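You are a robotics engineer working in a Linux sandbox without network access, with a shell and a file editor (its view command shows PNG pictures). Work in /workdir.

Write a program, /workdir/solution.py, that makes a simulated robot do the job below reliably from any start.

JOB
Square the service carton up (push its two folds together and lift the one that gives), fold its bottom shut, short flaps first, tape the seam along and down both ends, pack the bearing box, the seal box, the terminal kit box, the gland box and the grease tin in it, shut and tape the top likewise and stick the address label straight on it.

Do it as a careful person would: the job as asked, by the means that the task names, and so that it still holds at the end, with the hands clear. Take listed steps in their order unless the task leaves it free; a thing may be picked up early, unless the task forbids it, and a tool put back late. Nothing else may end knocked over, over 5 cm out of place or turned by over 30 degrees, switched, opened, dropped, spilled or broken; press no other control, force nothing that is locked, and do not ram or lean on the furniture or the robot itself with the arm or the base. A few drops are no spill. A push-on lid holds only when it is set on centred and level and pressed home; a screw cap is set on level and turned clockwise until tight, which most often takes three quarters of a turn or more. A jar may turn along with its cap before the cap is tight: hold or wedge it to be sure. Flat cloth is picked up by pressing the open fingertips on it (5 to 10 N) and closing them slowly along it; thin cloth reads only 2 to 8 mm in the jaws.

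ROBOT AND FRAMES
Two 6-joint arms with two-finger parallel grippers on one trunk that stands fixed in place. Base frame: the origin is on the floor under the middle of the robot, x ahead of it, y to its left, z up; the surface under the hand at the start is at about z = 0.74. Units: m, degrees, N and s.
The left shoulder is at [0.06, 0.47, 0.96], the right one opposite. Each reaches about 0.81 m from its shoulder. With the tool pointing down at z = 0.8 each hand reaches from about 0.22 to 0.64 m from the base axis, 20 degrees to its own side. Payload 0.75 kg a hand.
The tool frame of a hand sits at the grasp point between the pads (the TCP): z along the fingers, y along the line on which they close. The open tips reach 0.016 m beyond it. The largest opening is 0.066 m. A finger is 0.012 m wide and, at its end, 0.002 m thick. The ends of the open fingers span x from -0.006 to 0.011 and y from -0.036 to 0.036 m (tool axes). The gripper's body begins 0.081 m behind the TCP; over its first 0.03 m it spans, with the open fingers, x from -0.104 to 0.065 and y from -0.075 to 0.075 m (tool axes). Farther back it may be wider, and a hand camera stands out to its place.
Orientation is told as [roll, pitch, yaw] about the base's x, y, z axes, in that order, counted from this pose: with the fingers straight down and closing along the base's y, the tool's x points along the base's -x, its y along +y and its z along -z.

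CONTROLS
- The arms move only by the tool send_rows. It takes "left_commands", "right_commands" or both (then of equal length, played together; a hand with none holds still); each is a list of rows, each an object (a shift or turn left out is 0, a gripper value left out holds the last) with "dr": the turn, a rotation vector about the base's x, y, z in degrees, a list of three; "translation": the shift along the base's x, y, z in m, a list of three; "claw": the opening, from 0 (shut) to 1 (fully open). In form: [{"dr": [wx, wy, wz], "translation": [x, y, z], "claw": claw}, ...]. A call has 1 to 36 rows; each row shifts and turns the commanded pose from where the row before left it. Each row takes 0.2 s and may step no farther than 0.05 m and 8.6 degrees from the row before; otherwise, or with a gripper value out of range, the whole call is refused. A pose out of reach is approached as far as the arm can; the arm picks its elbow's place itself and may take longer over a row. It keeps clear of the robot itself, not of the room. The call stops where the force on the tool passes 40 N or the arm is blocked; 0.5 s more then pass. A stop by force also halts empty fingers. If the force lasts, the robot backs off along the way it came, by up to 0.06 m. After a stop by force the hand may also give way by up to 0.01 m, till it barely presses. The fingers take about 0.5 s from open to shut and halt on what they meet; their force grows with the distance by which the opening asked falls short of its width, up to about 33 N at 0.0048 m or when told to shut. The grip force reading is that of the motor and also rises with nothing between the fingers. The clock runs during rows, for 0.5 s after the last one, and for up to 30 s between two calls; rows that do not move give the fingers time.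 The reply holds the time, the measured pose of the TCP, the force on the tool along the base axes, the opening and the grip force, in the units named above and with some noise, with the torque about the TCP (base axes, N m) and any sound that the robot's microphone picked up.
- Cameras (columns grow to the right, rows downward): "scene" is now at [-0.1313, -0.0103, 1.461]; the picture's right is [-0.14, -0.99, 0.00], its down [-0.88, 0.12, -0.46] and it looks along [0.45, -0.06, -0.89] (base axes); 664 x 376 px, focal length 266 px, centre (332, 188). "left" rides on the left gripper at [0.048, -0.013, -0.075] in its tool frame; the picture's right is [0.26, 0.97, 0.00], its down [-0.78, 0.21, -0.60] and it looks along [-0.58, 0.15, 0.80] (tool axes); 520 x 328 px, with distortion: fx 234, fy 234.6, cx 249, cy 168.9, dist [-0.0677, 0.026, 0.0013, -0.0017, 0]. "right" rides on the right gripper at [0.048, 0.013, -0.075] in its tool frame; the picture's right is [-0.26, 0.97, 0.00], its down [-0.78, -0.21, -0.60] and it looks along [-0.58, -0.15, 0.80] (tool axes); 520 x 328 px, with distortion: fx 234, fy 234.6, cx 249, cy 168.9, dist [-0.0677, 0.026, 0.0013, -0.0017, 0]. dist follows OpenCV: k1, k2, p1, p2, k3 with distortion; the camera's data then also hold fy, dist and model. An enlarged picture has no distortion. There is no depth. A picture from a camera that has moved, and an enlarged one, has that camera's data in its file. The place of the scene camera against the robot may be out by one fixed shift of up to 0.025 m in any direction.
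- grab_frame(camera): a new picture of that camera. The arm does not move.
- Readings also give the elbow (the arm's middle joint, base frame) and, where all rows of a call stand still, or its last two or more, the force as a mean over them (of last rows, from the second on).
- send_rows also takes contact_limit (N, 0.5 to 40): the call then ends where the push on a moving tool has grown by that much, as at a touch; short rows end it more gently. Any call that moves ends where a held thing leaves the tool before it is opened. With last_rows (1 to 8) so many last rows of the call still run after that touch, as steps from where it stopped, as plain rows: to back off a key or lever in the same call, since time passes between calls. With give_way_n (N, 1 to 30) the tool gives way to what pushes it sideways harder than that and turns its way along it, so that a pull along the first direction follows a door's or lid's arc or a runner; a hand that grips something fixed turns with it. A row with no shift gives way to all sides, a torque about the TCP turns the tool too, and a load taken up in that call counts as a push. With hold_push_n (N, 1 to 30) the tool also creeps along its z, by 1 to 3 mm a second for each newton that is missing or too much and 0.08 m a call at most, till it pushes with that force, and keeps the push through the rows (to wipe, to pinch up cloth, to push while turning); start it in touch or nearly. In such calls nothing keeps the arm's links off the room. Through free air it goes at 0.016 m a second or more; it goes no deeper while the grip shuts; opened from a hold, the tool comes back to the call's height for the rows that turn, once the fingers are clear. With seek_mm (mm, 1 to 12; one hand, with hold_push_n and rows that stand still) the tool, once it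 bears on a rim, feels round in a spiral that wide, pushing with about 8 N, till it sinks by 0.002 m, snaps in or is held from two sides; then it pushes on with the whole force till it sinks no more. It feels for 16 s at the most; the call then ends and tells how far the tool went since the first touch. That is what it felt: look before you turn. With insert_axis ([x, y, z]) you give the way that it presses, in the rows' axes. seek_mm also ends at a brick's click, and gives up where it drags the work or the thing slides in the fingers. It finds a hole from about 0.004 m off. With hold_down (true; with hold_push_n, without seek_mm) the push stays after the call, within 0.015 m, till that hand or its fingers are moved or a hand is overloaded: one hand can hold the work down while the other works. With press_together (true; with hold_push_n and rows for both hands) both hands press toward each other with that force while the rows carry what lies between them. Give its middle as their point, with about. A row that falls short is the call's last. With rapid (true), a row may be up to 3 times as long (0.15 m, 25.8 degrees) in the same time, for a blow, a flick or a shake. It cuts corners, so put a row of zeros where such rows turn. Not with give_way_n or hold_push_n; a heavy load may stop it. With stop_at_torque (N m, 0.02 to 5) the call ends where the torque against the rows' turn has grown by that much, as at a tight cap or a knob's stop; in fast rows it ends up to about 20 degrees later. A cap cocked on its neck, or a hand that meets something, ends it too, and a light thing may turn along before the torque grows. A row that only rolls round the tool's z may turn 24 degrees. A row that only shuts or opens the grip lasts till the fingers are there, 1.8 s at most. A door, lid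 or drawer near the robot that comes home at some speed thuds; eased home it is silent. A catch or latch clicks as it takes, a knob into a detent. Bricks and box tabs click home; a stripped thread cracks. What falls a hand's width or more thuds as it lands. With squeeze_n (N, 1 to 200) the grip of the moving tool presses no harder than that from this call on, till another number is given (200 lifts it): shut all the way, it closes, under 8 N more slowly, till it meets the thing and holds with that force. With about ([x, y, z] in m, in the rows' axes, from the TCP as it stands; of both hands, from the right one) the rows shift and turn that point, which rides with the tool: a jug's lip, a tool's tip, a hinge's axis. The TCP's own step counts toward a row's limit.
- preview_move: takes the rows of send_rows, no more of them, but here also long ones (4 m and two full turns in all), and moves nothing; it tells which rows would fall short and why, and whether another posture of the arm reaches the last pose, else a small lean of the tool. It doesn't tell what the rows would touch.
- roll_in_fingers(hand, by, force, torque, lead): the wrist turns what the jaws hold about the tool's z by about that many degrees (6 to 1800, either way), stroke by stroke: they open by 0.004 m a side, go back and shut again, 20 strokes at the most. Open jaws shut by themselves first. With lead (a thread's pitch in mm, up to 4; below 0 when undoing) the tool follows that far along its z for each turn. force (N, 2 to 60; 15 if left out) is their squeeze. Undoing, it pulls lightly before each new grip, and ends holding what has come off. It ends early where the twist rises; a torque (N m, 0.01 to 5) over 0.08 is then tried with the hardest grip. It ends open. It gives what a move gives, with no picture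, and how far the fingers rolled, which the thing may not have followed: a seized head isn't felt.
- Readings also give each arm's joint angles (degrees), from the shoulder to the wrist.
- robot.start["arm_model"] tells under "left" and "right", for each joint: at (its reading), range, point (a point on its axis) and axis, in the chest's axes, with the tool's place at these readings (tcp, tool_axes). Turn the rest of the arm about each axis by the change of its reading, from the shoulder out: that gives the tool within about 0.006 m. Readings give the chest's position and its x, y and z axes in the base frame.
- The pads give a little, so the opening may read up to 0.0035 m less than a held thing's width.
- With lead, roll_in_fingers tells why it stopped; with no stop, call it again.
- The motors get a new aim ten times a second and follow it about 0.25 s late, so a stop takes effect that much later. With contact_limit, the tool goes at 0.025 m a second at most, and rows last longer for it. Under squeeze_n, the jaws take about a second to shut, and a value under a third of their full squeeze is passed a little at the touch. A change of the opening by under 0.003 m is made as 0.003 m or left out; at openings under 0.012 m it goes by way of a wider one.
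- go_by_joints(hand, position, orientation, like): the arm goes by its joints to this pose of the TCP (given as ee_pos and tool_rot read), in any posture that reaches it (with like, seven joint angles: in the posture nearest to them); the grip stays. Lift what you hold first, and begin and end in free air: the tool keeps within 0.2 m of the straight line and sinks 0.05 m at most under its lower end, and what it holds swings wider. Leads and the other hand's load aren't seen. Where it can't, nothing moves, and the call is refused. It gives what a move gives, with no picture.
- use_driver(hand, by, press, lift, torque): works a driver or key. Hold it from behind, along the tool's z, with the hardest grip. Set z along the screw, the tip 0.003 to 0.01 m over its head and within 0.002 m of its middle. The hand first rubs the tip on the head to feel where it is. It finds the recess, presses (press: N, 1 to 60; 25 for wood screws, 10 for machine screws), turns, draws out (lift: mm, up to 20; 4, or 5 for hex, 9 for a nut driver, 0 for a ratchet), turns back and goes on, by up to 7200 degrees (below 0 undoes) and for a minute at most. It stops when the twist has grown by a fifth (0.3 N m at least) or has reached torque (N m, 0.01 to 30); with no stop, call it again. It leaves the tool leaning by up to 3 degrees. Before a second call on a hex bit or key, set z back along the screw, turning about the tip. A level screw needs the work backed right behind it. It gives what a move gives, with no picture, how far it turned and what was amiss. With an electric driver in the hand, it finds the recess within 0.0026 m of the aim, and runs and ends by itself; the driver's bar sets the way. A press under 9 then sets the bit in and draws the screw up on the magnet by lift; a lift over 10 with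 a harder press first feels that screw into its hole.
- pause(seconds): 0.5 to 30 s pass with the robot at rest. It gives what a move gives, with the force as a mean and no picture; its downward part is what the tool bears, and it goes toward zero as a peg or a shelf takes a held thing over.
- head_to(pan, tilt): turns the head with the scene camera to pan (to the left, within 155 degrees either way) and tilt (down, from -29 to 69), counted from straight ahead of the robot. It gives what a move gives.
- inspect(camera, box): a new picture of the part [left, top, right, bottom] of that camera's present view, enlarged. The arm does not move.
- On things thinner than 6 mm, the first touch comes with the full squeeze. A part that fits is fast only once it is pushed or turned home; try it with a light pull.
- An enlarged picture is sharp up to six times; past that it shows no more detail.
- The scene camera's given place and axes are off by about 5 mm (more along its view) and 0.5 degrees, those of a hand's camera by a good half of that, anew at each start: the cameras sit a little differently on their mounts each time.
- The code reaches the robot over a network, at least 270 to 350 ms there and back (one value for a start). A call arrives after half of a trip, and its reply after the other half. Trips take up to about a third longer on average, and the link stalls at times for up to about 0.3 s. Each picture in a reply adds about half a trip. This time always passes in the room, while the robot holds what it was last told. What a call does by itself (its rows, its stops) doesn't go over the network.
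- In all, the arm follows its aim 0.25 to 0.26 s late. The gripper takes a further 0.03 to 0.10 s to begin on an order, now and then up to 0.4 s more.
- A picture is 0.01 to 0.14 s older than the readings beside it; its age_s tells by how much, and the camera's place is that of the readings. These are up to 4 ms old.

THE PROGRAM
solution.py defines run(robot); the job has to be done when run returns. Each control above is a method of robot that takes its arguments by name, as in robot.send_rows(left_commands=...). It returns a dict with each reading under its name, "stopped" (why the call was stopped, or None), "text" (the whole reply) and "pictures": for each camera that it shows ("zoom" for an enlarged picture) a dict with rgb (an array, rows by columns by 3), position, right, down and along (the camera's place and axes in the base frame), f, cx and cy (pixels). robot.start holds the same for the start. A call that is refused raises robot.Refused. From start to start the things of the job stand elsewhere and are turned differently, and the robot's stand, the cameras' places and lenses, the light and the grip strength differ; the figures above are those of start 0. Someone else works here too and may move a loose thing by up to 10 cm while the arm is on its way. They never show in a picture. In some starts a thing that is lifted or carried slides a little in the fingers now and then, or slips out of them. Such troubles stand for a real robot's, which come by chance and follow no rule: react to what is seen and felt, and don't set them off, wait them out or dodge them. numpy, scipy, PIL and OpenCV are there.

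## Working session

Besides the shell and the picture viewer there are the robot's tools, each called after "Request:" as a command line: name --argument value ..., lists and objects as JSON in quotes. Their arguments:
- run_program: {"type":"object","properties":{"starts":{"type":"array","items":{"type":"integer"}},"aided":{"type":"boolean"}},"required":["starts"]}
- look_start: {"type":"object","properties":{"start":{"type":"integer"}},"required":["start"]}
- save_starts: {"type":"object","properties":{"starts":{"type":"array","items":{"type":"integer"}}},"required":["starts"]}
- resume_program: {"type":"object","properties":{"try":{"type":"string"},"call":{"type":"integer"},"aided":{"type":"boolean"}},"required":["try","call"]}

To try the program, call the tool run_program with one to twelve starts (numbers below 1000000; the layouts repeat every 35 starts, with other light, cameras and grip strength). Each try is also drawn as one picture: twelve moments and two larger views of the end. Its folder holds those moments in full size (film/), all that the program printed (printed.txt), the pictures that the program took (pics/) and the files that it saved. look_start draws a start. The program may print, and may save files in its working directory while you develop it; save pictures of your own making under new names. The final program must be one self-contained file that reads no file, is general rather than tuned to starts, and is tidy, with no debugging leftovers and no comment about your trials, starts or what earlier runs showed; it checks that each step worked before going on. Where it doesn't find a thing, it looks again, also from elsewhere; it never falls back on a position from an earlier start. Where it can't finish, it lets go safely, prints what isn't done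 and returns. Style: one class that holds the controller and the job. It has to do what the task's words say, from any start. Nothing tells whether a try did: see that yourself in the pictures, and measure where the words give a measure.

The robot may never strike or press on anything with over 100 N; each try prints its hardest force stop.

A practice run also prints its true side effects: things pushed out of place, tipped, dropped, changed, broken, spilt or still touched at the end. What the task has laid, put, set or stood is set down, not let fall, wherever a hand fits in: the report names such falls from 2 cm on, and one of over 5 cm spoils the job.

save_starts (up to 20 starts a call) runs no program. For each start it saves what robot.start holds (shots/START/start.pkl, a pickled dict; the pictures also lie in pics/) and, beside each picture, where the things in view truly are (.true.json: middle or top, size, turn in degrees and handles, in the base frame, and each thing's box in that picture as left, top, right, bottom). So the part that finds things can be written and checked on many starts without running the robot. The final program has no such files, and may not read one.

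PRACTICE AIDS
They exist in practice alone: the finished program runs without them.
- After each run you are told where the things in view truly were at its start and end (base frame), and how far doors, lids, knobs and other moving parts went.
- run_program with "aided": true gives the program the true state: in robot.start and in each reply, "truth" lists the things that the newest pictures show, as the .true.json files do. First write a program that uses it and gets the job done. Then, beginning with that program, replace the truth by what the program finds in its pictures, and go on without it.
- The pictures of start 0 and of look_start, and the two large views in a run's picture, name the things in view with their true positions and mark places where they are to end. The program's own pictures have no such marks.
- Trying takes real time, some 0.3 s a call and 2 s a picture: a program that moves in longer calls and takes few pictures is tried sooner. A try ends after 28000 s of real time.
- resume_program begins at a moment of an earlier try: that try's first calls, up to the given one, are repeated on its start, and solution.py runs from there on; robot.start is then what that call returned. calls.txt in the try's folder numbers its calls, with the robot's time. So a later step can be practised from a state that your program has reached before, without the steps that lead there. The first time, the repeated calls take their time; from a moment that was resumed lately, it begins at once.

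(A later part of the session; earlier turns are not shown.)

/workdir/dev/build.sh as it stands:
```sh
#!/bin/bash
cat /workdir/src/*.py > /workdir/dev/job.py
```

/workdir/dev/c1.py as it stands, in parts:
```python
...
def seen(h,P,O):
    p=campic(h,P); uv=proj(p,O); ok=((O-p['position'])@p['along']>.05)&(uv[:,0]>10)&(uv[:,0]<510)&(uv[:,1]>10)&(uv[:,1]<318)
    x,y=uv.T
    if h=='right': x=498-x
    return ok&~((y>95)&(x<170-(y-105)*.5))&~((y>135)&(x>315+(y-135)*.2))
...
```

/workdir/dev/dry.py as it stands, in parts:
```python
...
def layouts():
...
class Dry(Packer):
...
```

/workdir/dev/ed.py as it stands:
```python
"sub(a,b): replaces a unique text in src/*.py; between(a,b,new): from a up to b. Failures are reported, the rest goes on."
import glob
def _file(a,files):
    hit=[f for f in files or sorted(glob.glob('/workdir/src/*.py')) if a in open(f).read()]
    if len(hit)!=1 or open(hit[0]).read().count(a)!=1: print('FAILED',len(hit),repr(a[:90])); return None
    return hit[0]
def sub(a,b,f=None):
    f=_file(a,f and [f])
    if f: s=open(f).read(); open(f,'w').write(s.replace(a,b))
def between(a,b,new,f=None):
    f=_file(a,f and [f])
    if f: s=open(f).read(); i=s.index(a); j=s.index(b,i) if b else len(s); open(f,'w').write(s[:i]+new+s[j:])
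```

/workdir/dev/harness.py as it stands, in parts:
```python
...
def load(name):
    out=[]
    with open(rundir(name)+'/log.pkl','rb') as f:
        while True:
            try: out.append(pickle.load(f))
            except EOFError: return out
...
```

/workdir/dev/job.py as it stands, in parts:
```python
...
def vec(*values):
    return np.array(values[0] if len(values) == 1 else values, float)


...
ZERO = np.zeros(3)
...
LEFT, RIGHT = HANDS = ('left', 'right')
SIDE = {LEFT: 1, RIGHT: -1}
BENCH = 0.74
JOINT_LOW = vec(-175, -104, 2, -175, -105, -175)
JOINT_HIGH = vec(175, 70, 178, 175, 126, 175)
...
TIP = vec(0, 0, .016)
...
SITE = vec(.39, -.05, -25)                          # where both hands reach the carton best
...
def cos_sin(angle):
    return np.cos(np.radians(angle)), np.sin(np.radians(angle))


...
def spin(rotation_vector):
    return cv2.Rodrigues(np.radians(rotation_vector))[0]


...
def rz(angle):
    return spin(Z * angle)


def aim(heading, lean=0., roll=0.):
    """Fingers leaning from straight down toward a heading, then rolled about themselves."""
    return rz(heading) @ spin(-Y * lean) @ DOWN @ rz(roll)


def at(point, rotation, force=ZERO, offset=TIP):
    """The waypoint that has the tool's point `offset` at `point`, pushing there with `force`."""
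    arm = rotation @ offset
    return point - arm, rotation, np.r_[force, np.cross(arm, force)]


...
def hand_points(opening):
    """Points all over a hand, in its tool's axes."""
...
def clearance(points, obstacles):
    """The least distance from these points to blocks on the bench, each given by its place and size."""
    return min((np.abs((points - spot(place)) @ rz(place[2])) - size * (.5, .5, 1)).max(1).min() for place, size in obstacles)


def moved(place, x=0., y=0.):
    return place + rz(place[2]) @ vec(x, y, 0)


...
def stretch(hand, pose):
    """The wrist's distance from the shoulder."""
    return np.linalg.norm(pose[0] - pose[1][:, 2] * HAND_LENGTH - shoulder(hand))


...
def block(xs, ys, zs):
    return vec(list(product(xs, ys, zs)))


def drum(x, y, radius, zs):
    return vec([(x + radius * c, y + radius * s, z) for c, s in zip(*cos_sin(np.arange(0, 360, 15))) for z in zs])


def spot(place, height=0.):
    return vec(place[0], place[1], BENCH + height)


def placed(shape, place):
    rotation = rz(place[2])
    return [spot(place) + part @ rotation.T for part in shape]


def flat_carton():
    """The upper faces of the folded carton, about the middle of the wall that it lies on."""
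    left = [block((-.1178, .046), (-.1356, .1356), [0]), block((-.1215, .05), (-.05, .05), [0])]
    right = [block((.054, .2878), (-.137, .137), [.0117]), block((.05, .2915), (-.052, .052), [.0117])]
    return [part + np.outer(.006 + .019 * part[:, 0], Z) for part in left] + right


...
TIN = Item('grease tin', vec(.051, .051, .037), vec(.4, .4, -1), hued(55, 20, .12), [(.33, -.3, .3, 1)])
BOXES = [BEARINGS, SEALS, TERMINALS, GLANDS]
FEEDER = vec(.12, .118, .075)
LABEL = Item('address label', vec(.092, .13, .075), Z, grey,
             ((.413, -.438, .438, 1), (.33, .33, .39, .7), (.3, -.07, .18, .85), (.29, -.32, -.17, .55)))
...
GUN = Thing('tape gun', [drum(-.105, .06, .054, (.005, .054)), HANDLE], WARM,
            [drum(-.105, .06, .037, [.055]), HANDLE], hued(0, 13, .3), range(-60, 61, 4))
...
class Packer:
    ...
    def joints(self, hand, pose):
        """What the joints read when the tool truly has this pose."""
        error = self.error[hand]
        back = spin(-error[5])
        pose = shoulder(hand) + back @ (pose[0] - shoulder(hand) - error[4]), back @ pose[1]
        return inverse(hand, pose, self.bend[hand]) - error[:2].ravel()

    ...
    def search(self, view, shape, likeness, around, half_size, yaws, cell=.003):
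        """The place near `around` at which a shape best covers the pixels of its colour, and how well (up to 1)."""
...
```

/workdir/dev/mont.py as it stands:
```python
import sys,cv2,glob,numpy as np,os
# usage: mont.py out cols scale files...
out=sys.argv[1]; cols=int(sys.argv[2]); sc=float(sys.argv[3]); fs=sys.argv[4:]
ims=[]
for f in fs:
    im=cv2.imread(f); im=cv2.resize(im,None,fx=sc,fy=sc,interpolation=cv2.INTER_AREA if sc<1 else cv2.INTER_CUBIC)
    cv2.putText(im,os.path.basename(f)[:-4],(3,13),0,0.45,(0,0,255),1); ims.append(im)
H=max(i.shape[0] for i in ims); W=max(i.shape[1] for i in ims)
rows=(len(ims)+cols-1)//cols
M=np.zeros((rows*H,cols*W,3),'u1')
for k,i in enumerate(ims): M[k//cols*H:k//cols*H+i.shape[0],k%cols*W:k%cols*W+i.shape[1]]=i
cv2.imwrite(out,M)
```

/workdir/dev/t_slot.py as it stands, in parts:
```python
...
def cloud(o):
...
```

View /workdir/dev/v.png

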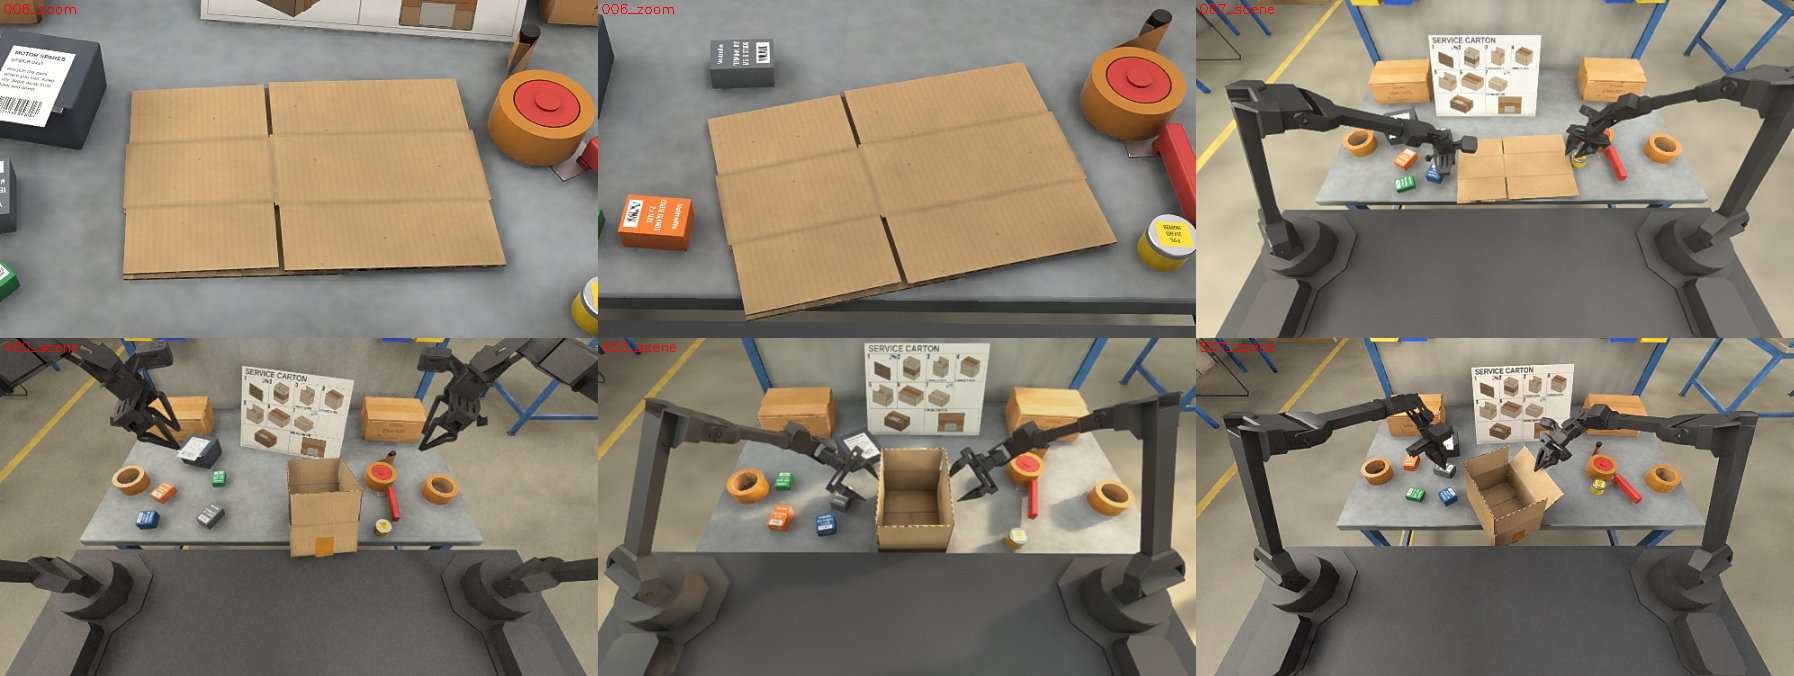

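```bash
cd /workdir && cat > dev/t_lay.py <<'E'
import sys; sys.path.insert(0,'/workdir/dev')
from dry import *
LT=layouts()
names=sorted({n for T in LT.values() for n in T if not n.startswith('service')})
for n in names: print(n,sum(n in T for T in LT.values()),next(T[n].get('size') for T in LT.values() if n in T))
print([n for n,T in LT.items() if 'red tape gun' not in T])
E
python3 dev/t_lay.py; ls shots/1 shots/1/pics; grep -h 'tape gun \[' runs/094*/dbg.txt | head -3 | cut -c1-200
```

```text
address label 25 [0.076, 0.114, 0.0]
bearing box 25 [0.052, 0.052, 0.034]
gland box 25 [0.048, 0.07, 0.032]
grease tin 25 [0.051, 0.051, 0.037]
label feeder 13 [0.12, 0.118, 0.075]
parcel tape roll 12 [0.108, 0.108, 0.048]
seal box 25 [0.045, 0.06, 0.024]
terminal kit box 25 [0.05, 0.078, 0.036]
[0, 1, 2, 3, 4, 5, 6, 7, 8, 9, 10, 11, 12, 13, 14, 15, 16, 17, 18, 19, 20, 21, 22, 23, 24]
shots/1:
pics
start.pkl

shots/1/pics:
000_left.json
000_left.png
000_left.true.json
000_right.json
000_right.png
000_right.true.json
000_scene.json
000_scene.png
000_scene.true.json
[237] tape gun [659m -522m 9.6] 594m 981m | [514m -486m 769m 10 0]
[239] tape gun [656m -521m 9.4] 924m | [514m -486m 769m 10 0]
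[247] tape gun [0m 0m -2m -482m 1.7 -177m] 624m | [446m -375m 969m -18 92]
```

```bash
cd /workdir && cat > dev/laydb.py <<'E'
"Collects the true layouts (after calibration) from all tries' checkpoints into dev/layouts.pkl"
import glob,pickle,os,re,sys
f='/workdir/dev/layouts.pkl'; db=pickle.load(open(f,'rb')) if os.path.exists(f) else {}
for d in sorted(glob.glob('/workdir/runs/*/check.pkl')):
    t,n=map(int,re.search(r'(\d+)_start(\d+)',d).groups()); n%=35
    if n in db or t<86: continue
    try: ck=pickle.load(open(d,'rb')); T=pickle.loads(ck[1])[2]
    except Exception as e: continue
    if 'red tape gun' in T and 'c' in T: db[n]=T
pickle.dump(db,open(f,'wb')); print(sorted(db))
E
python3 dev/laydb.py; cat > dev/t_lay.py <<'E'
import sys; sys.path.insert(0,'/workdir/dev')
from dry import *
LT=layouts(); db=pickle.load(open('dev/layouts.pkl','rb'))
print({k:(v.get('size')) for k,v in db[1].items() if not k.startswith('c')})
tiles=[]
for n,T in sorted(db.items()):
    im=np.full((330,620,3),255,'u1'); px=lambda p:(np.c_[310-p[:,1]*450,330-(p[:,0]-.12)*450]).astype('i4')
    def poly(p,c): cv2.polylines(im,[cv2.convexHull(px(p))],True,c,1,cv2.LINE_AA)
    poly(block((0,.18),(-.7,.7),[0]),(0,0,0))
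    for k,t in T.items():
        if 'centre' not in t: continue
        P=vec(*t['centre'][:2],t['yaw'])
        if k=='c': [poly(p,(0,120,200)) for p in placed(flat_carton(),P)]
        elif k=='red tape gun': [poly(p,(0,0,255)) for p in placed(GUN.outline+[drum(0,0,.012,[0])],moved(P,.142,-.051))]
        elif not k.startswith('c') and 'size' in t: s=vec(t['size'])/2; poly(placed([drum(0,0,s[0],[0]) if 'tin' in k or 'roll' in k else block((-s[0],s[0]),(-s[1],s[1]),[0])],P)[0],(0,150,0) if 'box' in k or 'tin' in k else (200,0,0))
    poly(placed([block((-.124,.124),(-.089,.089),[0])],SITE)[0],(200,200,200)); cv2.putText(im,str(n),(5,25),0,.8,(0,0,0),2); tiles.append(im)
while len(tiles)%3: tiles.append(tiles[0]*0+255)
cv2.imwrite('dev/v.png',np.vstack([np.hstack(tiles[i:i+3]) for i in range(0,len(tiles),3)]))
E
python3 dev/t_lay.py
```

```text
[0, 1, 2, 3, 4, 5, 7, 10, 12, 14, 16, 21, 22, 23]
{'bearing box': [0.052, 0.052, 0.034], 'seal box': [0.045, 0.06, 0.024], 'terminal kit box': [0.05, 0.078, 0.036], 'gland box': [0.048, 0.07, 0.032], 'grease tin': [0.051, 0.051, 0.037], 'address label': [0.076, 0.114, 0.0], 'parcel tape roll': [0.108, 0.108, 0.048], 'red tape gun': [0.307, 0.125, 0.058], 'label feeder': [0.12, 0.118, 0.075], 'leaflet': [0.42, 0.193, 0.265]}Traceback (most recent call last):
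  File "/workdir/dev/t_lay.py", line 12, in <module>
    P=vec(*t['centre'][:2],t['yaw'])
                           ~^^^^^^^
KeyError: 'yaw'
```

View /workdir/dev/v.png

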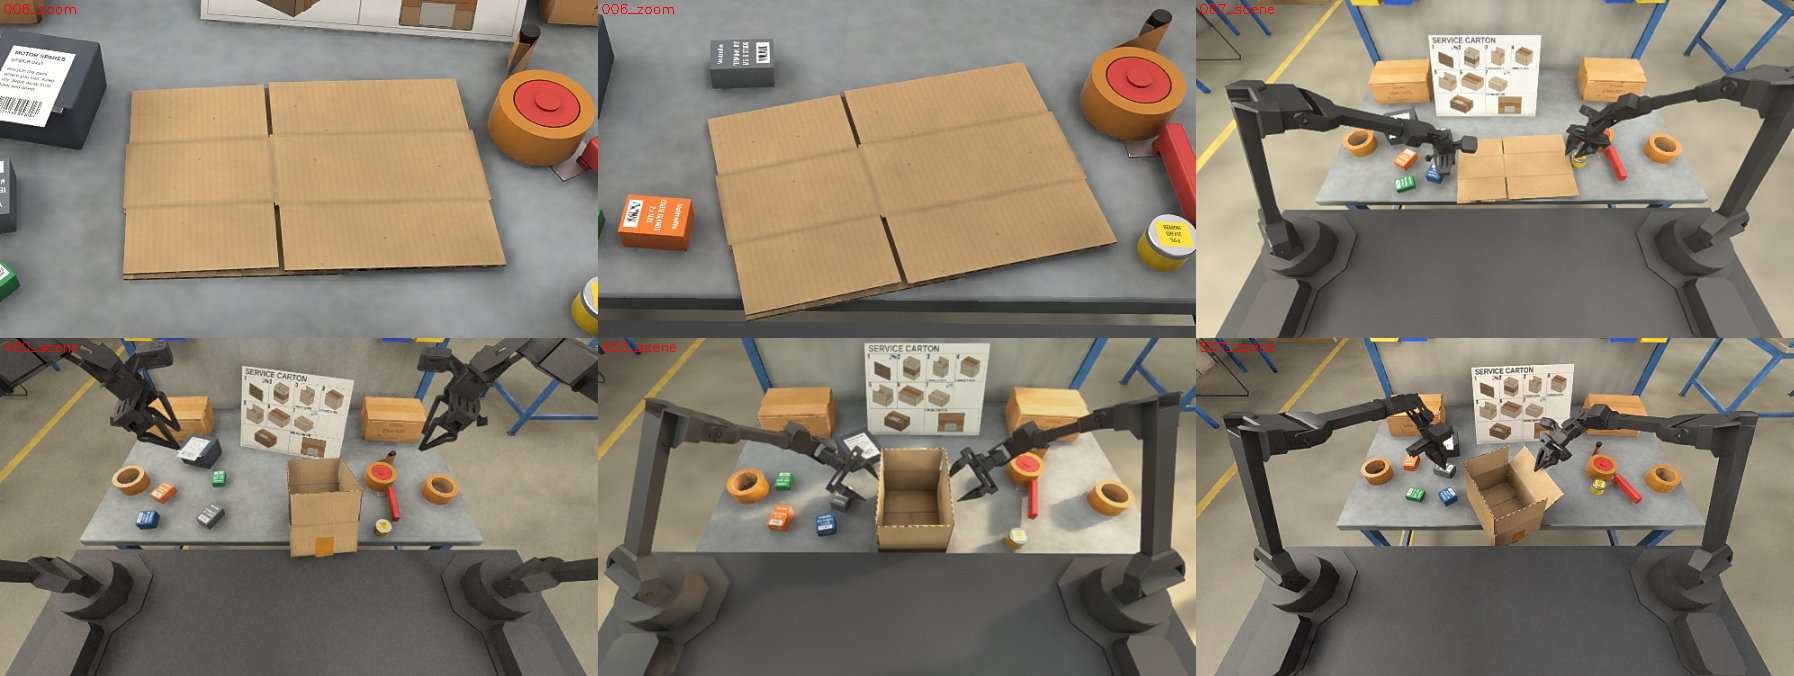

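```bash
cd /workdir && sed -i "s/P=vec(\*t\['centre'\]\[:2\],t\['yaw'\])/P=vec(*t['centre'][:2],t.get('yaw',0))/" dev/t_lay.py && python3 dev/t_lay.py >/dev/null && echo ok
```

```text
ok
```

View /workdir/dev/v.png

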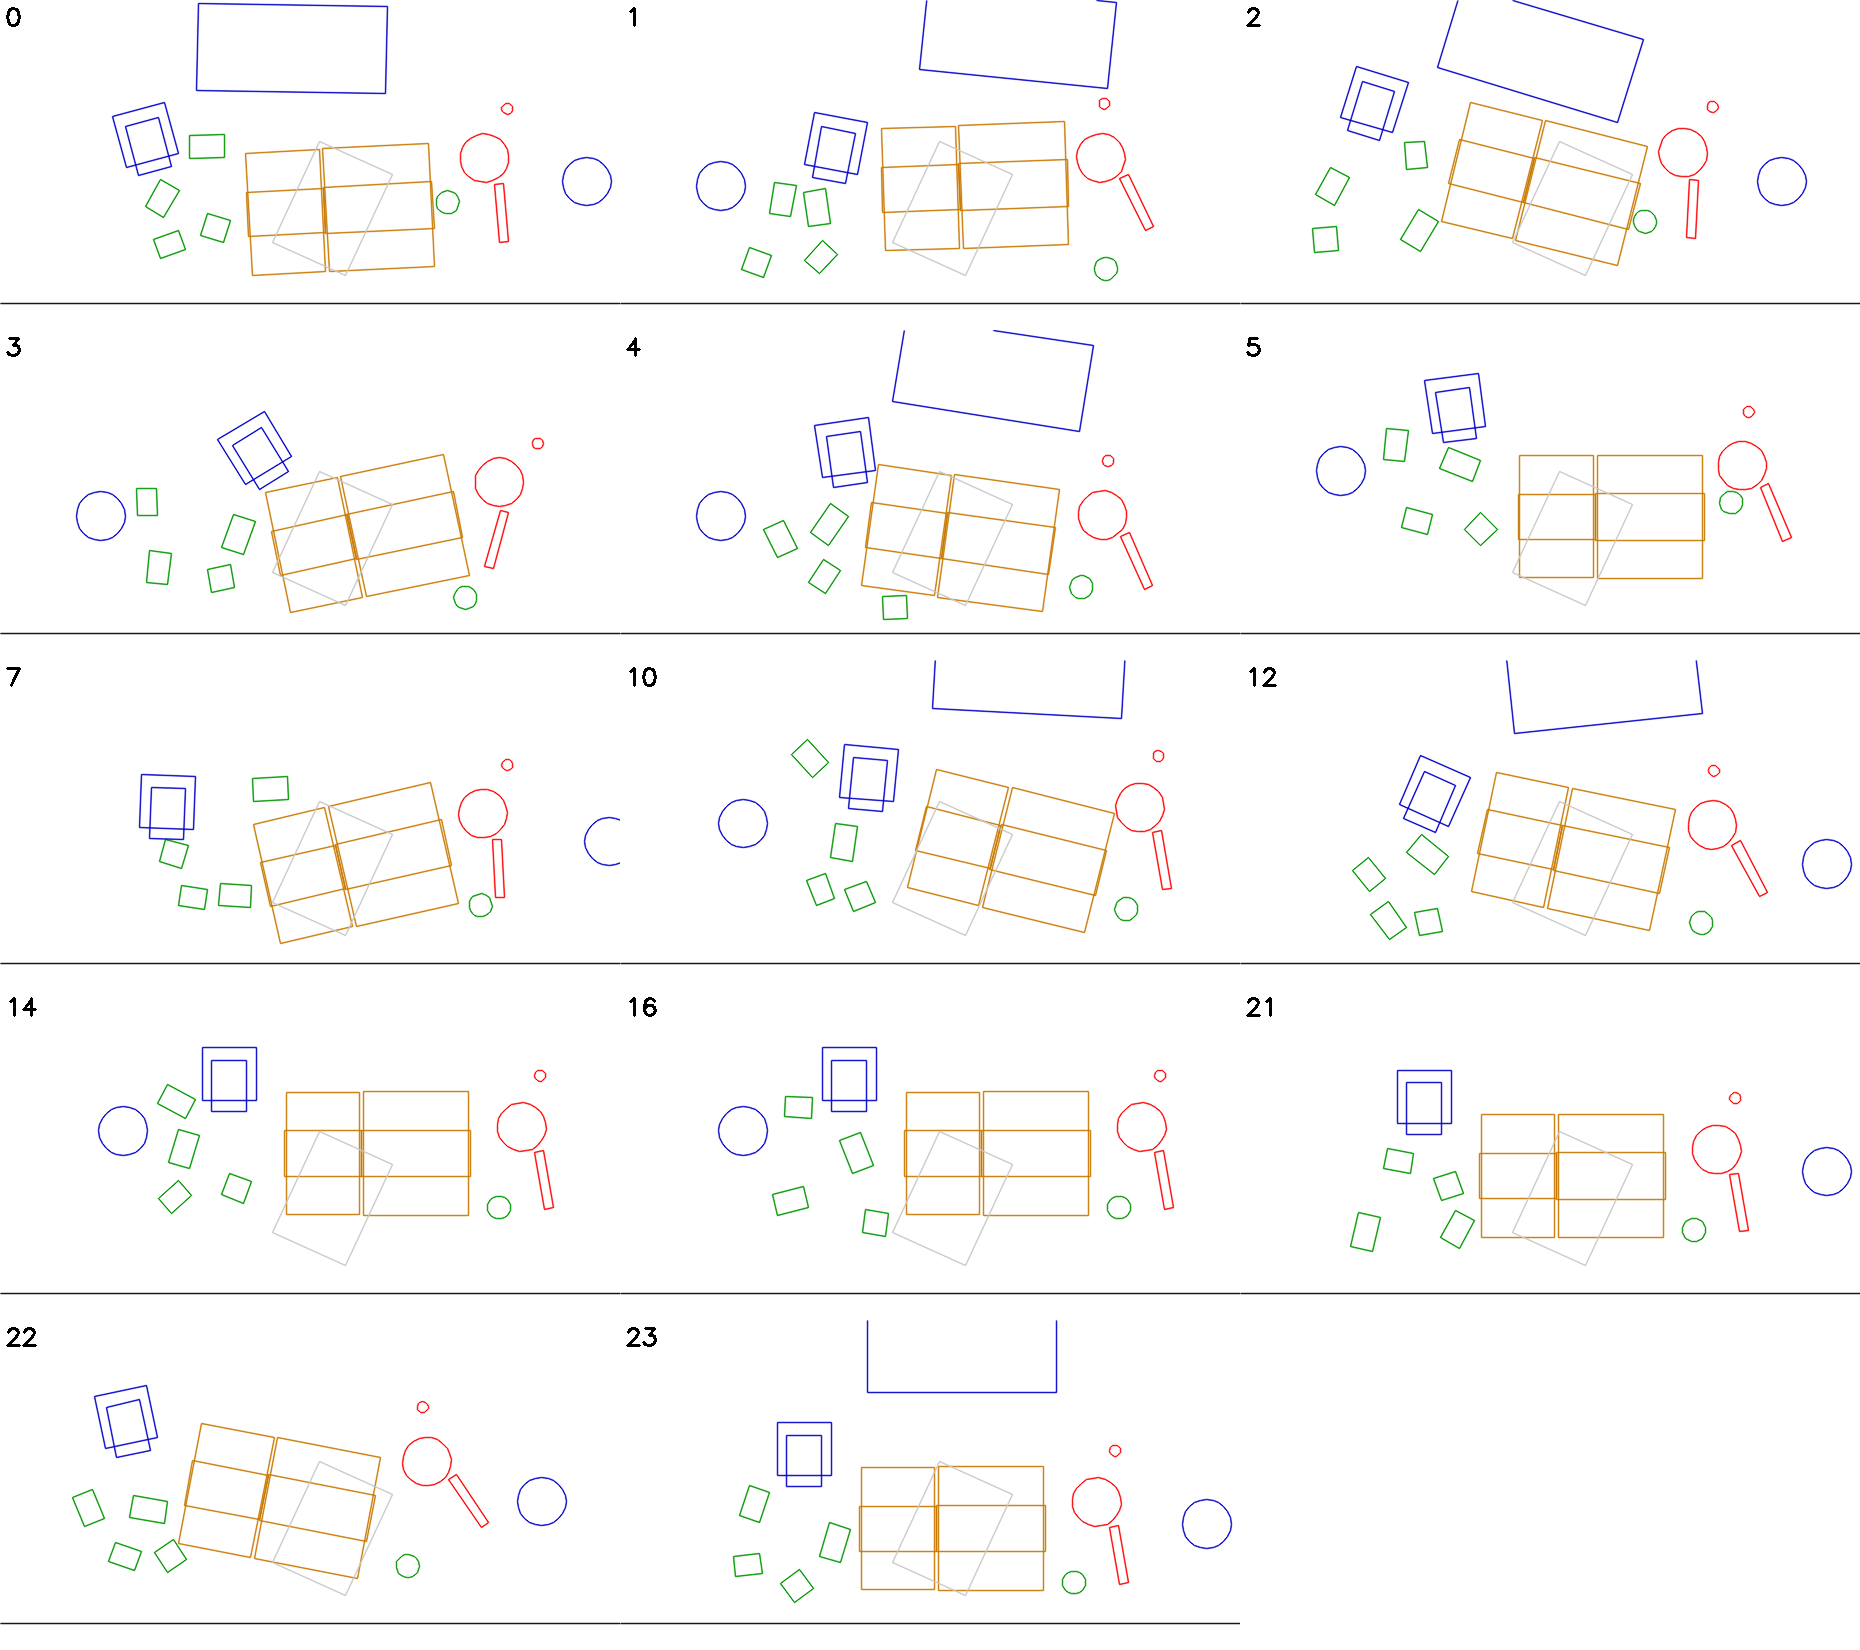

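```bash
cd /workdir
cat > dev/t_lay2.py <<'E'
import sys; sys.path.insert(0,'/workdir/dev')
from dry import *
db=pickle.load(open('dev/layouts.pkl','rb'))
for n,T in sorted(db.items()):
    r=vec(T['parcel tape roll']['centre'][:2]); nom=r-(.05,.48) if r[1]>0 else r+(-.01,.65)
    f=lambda k:'%4d %4d %4d'%(*((vec(T[k]['centre'][:2])-nom)*1e3),T[k].get('yaw',0)) if k in T else '-'
    print('%2d'%n,nom.round(3),*[f(k)+' |' for k in('c','red tape gun','label feeder','grease tin','leaflet','bearing box')])
E
python3 dev/t_lay2.py; python3 dev/mont.py dev/v.png 3 1 $(ls runs/094_start2/pics/*right.png | sort -V | sed -n '14p;16p') $(ls runs/094_start14/pics/*scene.png runs/094_start2/pics/*scene.png | sort -V | sed -n '1p') $(ls runs/094_start14/pics/*scene.png | sort -V | sed -n '2p') $(ls runs/094_start7/pics/*scene.png | sort -V | sed -n '2p') $(ls runs/094_start22/pics/*scene.png | sort -V | sed -n '2p')
```

```text
 0 [0.44  0.035]  -56  -17  -87 |   26 -435    5 |  114  329  -75 |  -35 -341  -88 |  305    4  -91 |  -93  174   73 |
 1 [ 0.39  -0.015]   45    0  -88 |   82 -389   26 |  144  223 -101 | -134 -376  -98 |  384 -180  -96 | -120  400   71 |
 2 [0.44  0.135]   25  -40 -104 |   36 -438   -3 |  192  255 -107 |  -79 -346  -87 |  295 -113 -107 | -119  364 -175 |
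 3 [ 0.39  -0.015]   -7  -29  -78 |   86 -405  -15 |  200  137  -59 | -132 -330  -90 | - |  -89  212  -79 |
 4 [ 0.39  -0.015]   13   31  -98 |   21 -392   24 |  201  202  -82 | -108 -321  -59 |  366 -125  -99 | -153   92   92 |
 5 [ 0.49  -0.015]  -52  -36  -90 |   30 -435   23 |  199  225  -82 |  -20 -388 -115 | - |  -79  168   45 |
 7 [ 0.44  -0.015]  -57   -3  -77 |   35 -380    3 |   98  331  -92 | -132 -364  -93 | - |  -17  318   73 |
10 [ 0.44  -0.065]   10  -32 -104 |   50 -417   10 |  161  201  -95 | -140 -371  -89 |  390 -156  -93 | -111  221  -68 |
12 [0.39  0.035]   55   -4 -102 |   68 -421   28 |  172  220 -114 | -121 -371  -92 |  418 -154  -84 | -118  235  100 |
14 [ 0.49  -0.065]    0    0  -90 |   23 -421   10 |  176  245  -90 | -120 -355  -90 | - |  -77  228   69 |
16 [ 0.49  -0.065]    0    0  -90 |   23 -421   10 |  176  245  -90 | -120 -355  -90 | - | -154  186   -9 |
21 [0.44  0.035]    0    0  -90 |   24 -421   10 |  176  245  -90 | -120 -355  -90 | - |  -22  190  -71 |
22 [0.44  0.135]   28   15 -101 |   73 -423   34 |  198  273  -78 | -133 -352  -65 | - | -110  175  -56 |
23 [0.39  0.035]    0    0  -90 |   23 -421   10 |  175  245  -90 | -120 -355  -90 |  399 -105  -90 | -128  259   37 |
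```

View /workdir/dev/v.png

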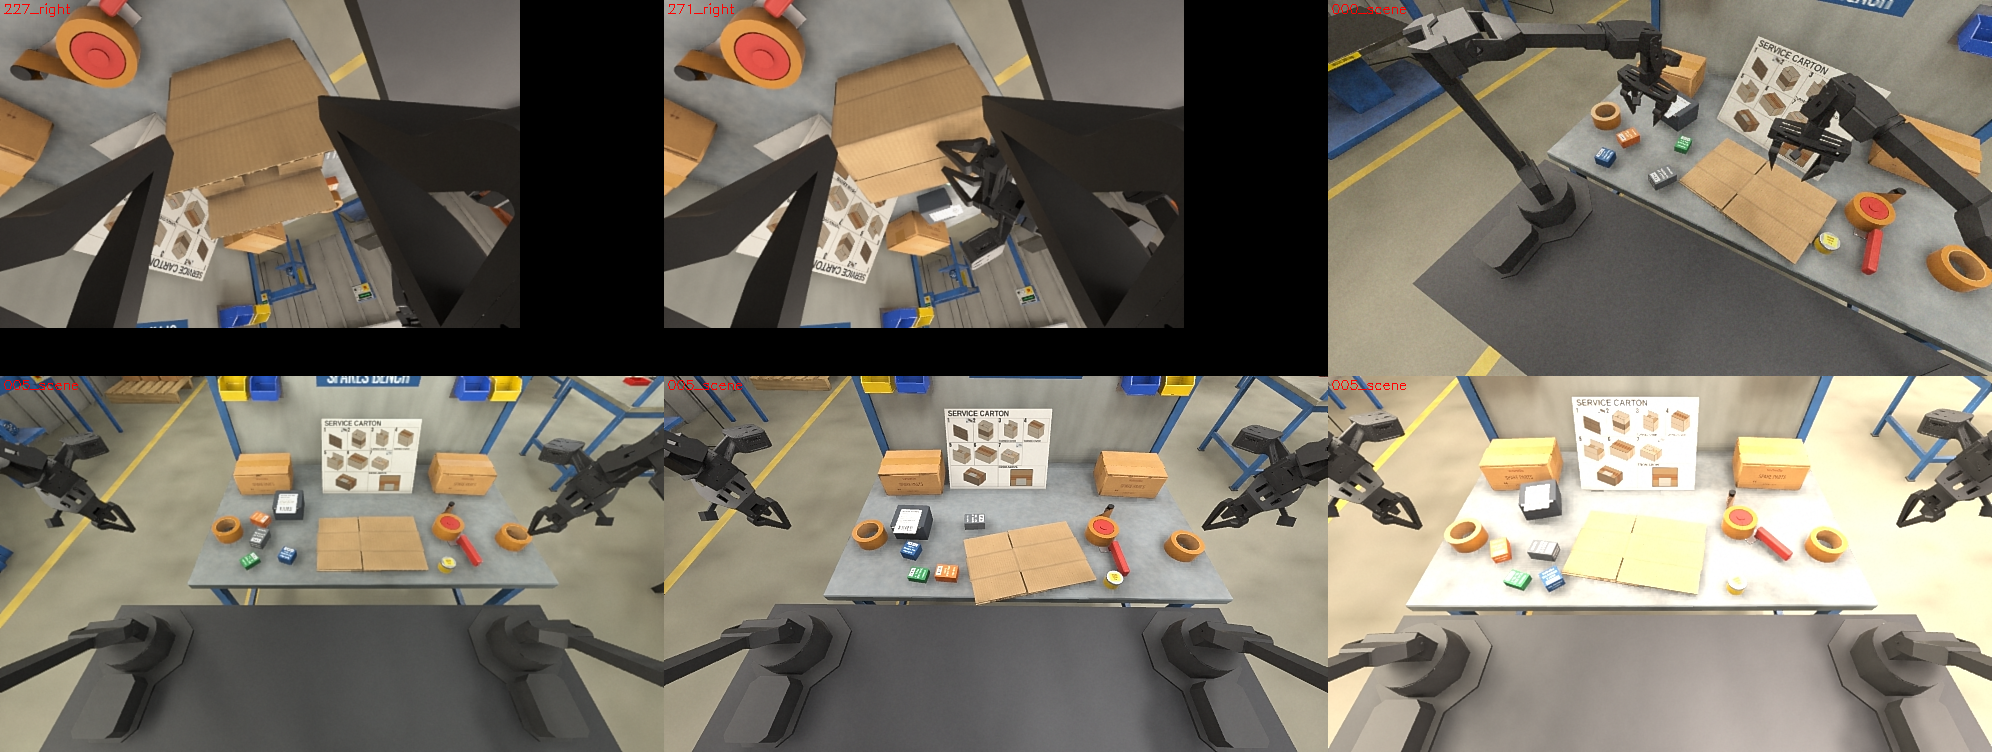

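```bash
cd /workdir
PYTHONPATH=dev python3 - <<'E'
from ed import *
between("def clearance(","def moved(",'''def clearance(points, obstacles):
    """The least distance from these points to any of the obstacles."""
    def distance(place, size, rounding=0., slope=0.):
        local = (points - spot(place)) @ rz(place[2])
        beyond = np.abs(local[:, :2]) - size[:2] / 2 + rounding
        aside = np.linalg.norm(np.maximum(beyond, 0), axis=1) + np.minimum(beyond.max(1), 0) - rounding
        return np.maximum(aside, (local[:, 2] - size[2] - slope * local[:, 1]) / np.hypot(1, slope)).min()

    return min(distance(*obstacle) for obstacle in obstacles)


''')
E
cat > dev/synth.py <<'E'
"Layouts as name -> place; real ones from layouts.pkl, synthetic ones mixed from them."
import sys,pickle; sys.path.insert(0,'/workdir/dev')
from job import *
ITEMS=BOXES+[TIN]
def obstacles(L):
    o={i.name:(L[i.name],i.size,.0255*(i is TIN)) for i in ITEMS}
    o['feeder']=(moved(L['address label'],y=.026),FEEDER); g=L['tape gun']
    o['gun roll']=(moved(g,-.105,.06),vec(.11,.11,.058),.055); o['gun']=(moved(g,-.142,.02),vec(.31,.05,.055))
    o['poster']=(L['poster'],vec(.42,.193,.135),0,1.43); o['platform']=(ZERO,vec(.36,1.6,.093))
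    for k,d in(('roll l',(.05,.48,0)),('roll r',(.01,-.65,0))): o[k]=(L['nominal']+d,vec(.108,.108,.048),.054)
    return o
def real():
    out={}
    for n,T in sorted(pickle.load(open('/workdir/dev/layouts.pkl','rb')).items()):
        P=lambda k:vec(*T[k]['centre'][:2],T[k].get('yaw',0)); r=P('parcel tape roll')*(1,1,0); nom=r-(.05,.48,0) if r[1]>0 else r+(-.01,.65,0)
        L={i.name:P(i.name) for i in ITEMS+[LABEL]}; L.update({'nominal':nom,'c':P('c'),'tape gun':moved(P('red tape gun'),.142,-.051),'poster':P('leaflet') if 'leaflet' in T else nom+(.399,-.105,-90)}); out[n]=L
    return out
def ring(o):
    p,s=o[:2]; pts=drum(0,0,s[0]/2,[0]) if len(o)>2 and o[2] else block(np.linspace(-.5,.5,9)*s[0],np.linspace(-.5,.5,9)*s[1],[0]); return placed([pts],p)[0]
def synthetic(seed):
    r=np.random.default_rng(seed); U=r.uniform; nom=vec(r.choice([.39,.44,.49]),r.choice([-.065,-.015,.035,.085,.135]),0); J=lambda a:vec(U(-.06,.06),U(-.04,.04),U(-a,a))
    R=list(real().values())
    while True:
        L={'nominal':nom,'c':nom+(0,0,-90)+J(15),'tape gun':moved(nom+(.03,-.42,10)+J(25)*(.9,.9,1),.142,-.051),'address label':nom+(.14,.24,-90)+J(30)*(1,2.2,1),'poster':nom+(.36,-.1,-90)+J(17)*(1.1,2.5,1)}
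        for i in ITEMS: L[i.name]=vec(5,5,0)
        o=obstacles(L); o['c']=(moved(L['c'],.085),vec(.413,.274,.012)); names=['c','feeder','gun roll','gun','poster']
        ok=lambda k,others:clearance(ring(o[k]),[o[j] for j in others if j!=k and not(k[:3]==j[:3]=='gun')])>.004
        if not all(ok(k,names+['roll l','roll r']) for k in names): continue
        for i in ITEMS:
            for _ in range(200):
                L[i.name]=nom+(vec(U(-.145,-.01),U(-.39,-.32),0) if i is TIN else vec(U(-.16,.15 if r.random()<.35 else .03),U(.09,.41),U(0,360))); o[i.name]=(L[i.name],i.size,.0255*(i is TIN))
                if ok(i.name,names+['roll l']): break
            names.append(i.name)
        return L
E
cat > dev/t_site.py <<'E'
import sys; sys.path.insert(0,'/workdir/dev')
from dry import *
import synth
GUNPTS=np.concatenate(GUN.outline+[drum(0,0,.012,(.003,.055))])
class Chk(Dry):
    def lead(s,h,w,way):
        out=Dry.lead(s,h,w,way); pts=w[0]+HP@w[1].T
        if h==RIGHT and s.load[h][0]>3: pts=np.r_[pts,w[0]+(s.gun_in_hand[0]+GUNPTS@s.gun_in_hand[1].T)@w[1].T]
        s.cloud.append(pts); return out
HP=hand_points(.05)
T=layouts()[21]
for x,y,yaw in [(.39,-.05,-25),(.35,-.05,-25),(.36,0,-25),(.36,-.1,-25),(.41,-.05,-25),(.41,0,-25),(.39,-.1,-25),(.39,0,-35),(.41,0,-35),(.36,0,-35),(.36,-.03,-40)]:
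    s=Chk(T); s.n=21; s.site=vec(x,y,yaw); row=[]
    for name,rim,fs in (('short',.187,[s.fold_short_bottom_flaps,s.turn_lengthwise]),('long',.187,[s.fold_long_flaps,s.hold_flaps]),('tape',.187,[s.take_gun,s.tape_seam,s.put_gun_back]),('longT',.104,[s.fold_long_flaps,s.hold_flaps]),('tapeT',.104,[s.take_gun,s.tape_seam,s.put_gun_back])):
        s.carton=s.site+(-.025,.015,-90-yaw) if name=='short' else s.site; s.rim=rim
        try:
            for f in fs:
                s.step=name if f.__name__ not in('take_gun','put_gun_back') else 'x'; s.cloud=[]; f()
                if s.step==name: C=np.concatenate(s.cloud)
        except Trouble as e: row.append(name+' FAIL'); s.bend=dict.fromkeys(HANDS,1); continue
        a=[s.seen[name,h] for h in HANDS]; near=np.abs(C[:,1]+.1)<.25
        row.append(f"{name} {a[0][0]:.2f} {a[1][0]:.2f} m{min(a[0][1],a[1][1]):.0f}"+(f" pl{clearance(C,[(ZERO,vec(.36,1.6,.093))])*1e3:.0f} foot{(C[near,0]-(C[near,2]-BENCH)/1.43).max():.2f}" if name[-1]=='T' or name=='tape' else ''))
    print(x,y,yaw,'|',' | '.join(row))
E
python3 dev/t_site.py
```

```text
0.39 -0.05 -25 | short 0.52 0.54 m26 | long 0.55 0.44 m20 | tape 0.56 0.52 m23 pl45 foot0.55 | longT 0.54 0.44 m14 pl61 foot0.39 | tapeT 0.54 0.51 m15 pl4 foot0.61
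0.35 -0.05 -25 | short 0.50 0.52 m21 | long 0.52 0.44 m16 | tape 0.53 0.48 m24 pl40 foot0.51 | longT 0.51 0.44 m10 pl39 foot0.35 | tapeT 0.51 0.47 m13 pl-2 foot0.57
0.36 0 -25 | short 0.47 0.56 m19 | long 0.51 0.44 m17 | tape 0.51 0.51 m24 pl41 foot0.52 | longT 0.48 0.44 m8 pl47 foot0.36 | tapeT 0.49 0.50 m10 pl4 foot0.58
0.36 -0.1 -25 | short 0.54 0.49 m26 | long 0.56 0.44 m20 | tape 0.57 0.48 m23 pl41 foot0.52 | longT 0.55 0.44 m16 pl47 foot0.36 | tapeT 0.55 0.47 m17 pl4 foot0.58
0.41 -0.05 -25 | short 0.53 0.55 m28 | long 0.57 0.44 m22 | tape 0.57 0.53 m24 pl58 foot0.57 | longT 0.55 0.44 m15 pl81 foot0.41 | tapeT 0.56 0.53 m16 pl4 foot0.63
0.41 0 -25 | short 0.50 0.58 m21 | long 0.55 0.46 m22 | tape 0.55 0.55 m23 pl58 foot0.57 | longT 0.53 0.44 m13 pl81 foot0.41 | tapeT 0.53 0.55 m13 pl4 foot0.63
0.39 -0.1 -25 | short 0.56 0.51 m30 | long 0.58 0.44 m19 | tape 0.59 0.51 m21 pl45 foot0.55 | longT 0.57 0.44 m13 pl61 foot0.39 | tapeT 0.57 0.50 m16 pl4 foot0.61
0.39 0 -35 | short 0.49 0.57 m22 | long 0.59 0.43 m14 | tape 0.57 0.50 m23 pl51 foot0.53 | longT 0.57 0.43 m-5 pl69 foot0.38 | tapeT 0.55 0.50 m13 pl4 foot0.59
0.41 0 -35 | short 0.50 0.58 m22 | long 0.60 0.44 m14 | tape 0.58 0.50 m22 pl69 foot0.55 | longT 0.58 0.43 m2 pl89 foot0.40 | tapeT 0.56 0.49 m14 pl4 foot0.61
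0.36 0 -35 | short 0.47 0.56 m19 | long 0.56 0.44 m14 | tape 0.54 0.50 m24 pl42 foot0.50 | longT 0.54 0.44 m3 pl53 foot0.35 | tapeT 0.52 0.50 m12 pl4 foot0.56
0.36 -0.03 -40 | short 0.49 0.54 m21 | long 0.60 0.44 m12 | tape 0.58 0.50 m25 pl43 foot0.48 | longT 0.58 0.44 m2 pl58 foot0.34 | tapeT 0.56 0.50 m14 pl4 foot0.54
```

```bash
cd /workdir && cat > dev/t_up.py <<'E'
import sys; sys.path.insert(0,'/workdir/dev')
from dry import *
s=Dry(layouts()[21]); HP=hand_points(.05); PL=[(ZERO,vec(.36,1.6,.093))]
for y in (-.05,-.02):
 for p,xe in ((.4,.36),(.43,.36),(.45,.395),(.48,.395)):
  for lean in (-25,-15,-5):
   for roll in (0,180):
    out=[]
    for h in HANDS:
        st=0;m=999;cl=9;qs=[]
        for th,back in ((-90,.06),(-90,0),(-75,0),(-60,0),(-45,0),(-30,0),(-15,0),(0,0),(0,.06)):
            c,sn=cos_sin(-th); body=spin(Y*th); mid=vec(p+(xe-p)*(1+th/90),y,BENCH+.124*sn+.064*c+.02*(-90<th<0))
            w=at(mid+body@vec(-.02*SIDE[h],.087*SIDE[h],.099),body@aim(0,lean,roll),offset=TIP+Z*back); q=s.joints(h,w); qs.append(q)
            mm=np.minimum(q-JOINT_LOW,JOINT_HIGH-q); mm[4]=min(mm[4],q[4]); m=min(m,mm.min()); st=max(st,stretch(h,w)); cl=min(cl,clearance(w[0]+HP@w[1].T,PL))
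        out.append((st,m,cl,np.abs(np.diff(qs,axis=0)).max()))
    if min(o[1] for o in out)>5 and max(o[3] for o in out)<90: print(y,p,xe,lean,roll,*['st %.3f m %.0f pl %.3f |'%o[:3] for o in out])
E
python3 dev/t_up.py
```

```text
-0.05 0.4 0.36 -15 0 st 0.596 m 17 pl -0.015 | st 0.555 m 25 pl 0.016 |
-0.05 0.4 0.36 -15 180 st 0.596 m 17 pl -0.058 | st 0.555 m 26 pl -0.021 |
-0.05 0.4 0.36 -5 0 st 0.572 m 21 pl -0.039 | st 0.526 m 19 pl -0.001 |
-0.05 0.4 0.36 -5 180 st 0.572 m 21 pl -0.084 | st 0.526 m 37 pl -0.049 |
-0.05 0.43 0.36 -15 0 st 0.596 m 17 pl -0.008 | st 0.555 m 26 pl 0.025 |
-0.05 0.43 0.36 -15 180 st 0.596 m 17 pl -0.049 | st 0.555 m 26 pl -0.018 |
-0.05 0.43 0.36 -5 0 st 0.572 m 21 pl -0.022 | st 0.526 m 19 pl 0.001 |
-0.05 0.43 0.36 -5 180 st 0.572 m 21 pl -0.079 | st 0.526 m 36 pl -0.044 |
-0.05 0.45 0.395 -5 0 st 0.591 m 20 pl -0.013 | st 0.550 m 19 pl 0.001 |
-0.05 0.45 0.395 -5 180 st 0.591 m 20 pl -0.059 | st 0.550 m 34 pl -0.044 |
-0.05 0.48 0.395 -5 0 st 0.591 m 20 pl -0.010 | st 0.550 m 20 pl 0.027 |
-0.05 0.48 0.395 -5 180 st 0.591 m 20 pl -0.029 | st 0.550 m 34 pl -0.029 |
-0.02 0.4 0.36 -25 0 st 0.597 m 10 pl -0.002 | st 0.600 m 7 pl 0.026 |
-0.02 0.4 0.36 -25 180 st 0.597 m 10 pl -0.033 | st 0.600 m 7 pl -0.004 |
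-0.02 0.4 0.36 -15 0 st 0.574 m 24 pl -0.015 | st 0.573 m 23 pl 0.016 |
-0.02 0.4 0.36 -15 180 st 0.574 m 24 pl -0.058 | st 0.573 m 23 pl -0.021 |
-0.02 0.4 0.36 -5 0 st 0.550 m 24 pl -0.039 | st 0.545 m 23 pl -0.001 |
-0.02 0.4 0.36 -5 180 st 0.550 m 24 pl -0.084 | st 0.545 m 34 pl -0.049 |
-0.02 0.43 0.36 -25 0 st 0.597 m 10 pl 0.012 | st 0.600 m 7 pl 0.038 |
-0.02 0.43 0.36 -25 180 st 0.597 m 10 pl -0.025 | st 0.600 m 7 pl -0.003 |
-0.02 0.43 0.36 -15 0 st 0.574 m 24 pl -0.008 | st 0.573 m 23 pl 0.025 |
-0.02 0.43 0.36 -15 180 st 0.574 m 24 pl -0.049 | st 0.573 m 23 pl -0.018 |
-0.02 0.43 0.36 -5 0 st 0.550 m 24 pl -0.022 | st 0.545 m 23 pl 0.001 |
-0.02 0.43 0.36 -5 180 st 0.550 m 24 pl -0.079 | st 0.545 m 34 pl -0.044 |
-0.02 0.45 0.395 -15 0 st 0.596 m 16 pl -0.008 | st 0.598 m 14 pl 0.025 |
-0.02 0.45 0.395 -15 180 st 0.596 m 16 pl -0.043 | st 0.598 m 14 pl -0.015 |
-0.02 0.45 0.395 -5 0 st 0.570 m 23 pl -0.013 | st 0.568 m 24 pl 0.001 |
-0.02 0.45 0.395 -5 180 st 0.570 m 23 pl -0.059 | st 0.568 m 30 pl -0.044 |
-0.02 0.48 0.395 -15 0 st 0.596 m 16 pl 0.021 | st 0.598 m 14 pl 0.032 |
-0.02 0.48 0.395 -15 180 st 0.596 m 16 pl -0.042 | st 0.598 m 14 pl -0.003 |
-0.02 0.48 0.395 -5 0 st 0.570 m 23 pl -0.010 | st 0.568 m 24 pl 0.027 |
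-0.02 0.48 0.395 -5 180 st 0.570 m 23 pl -0.029 | st 0.568 m 30 pl -0.029 |
```

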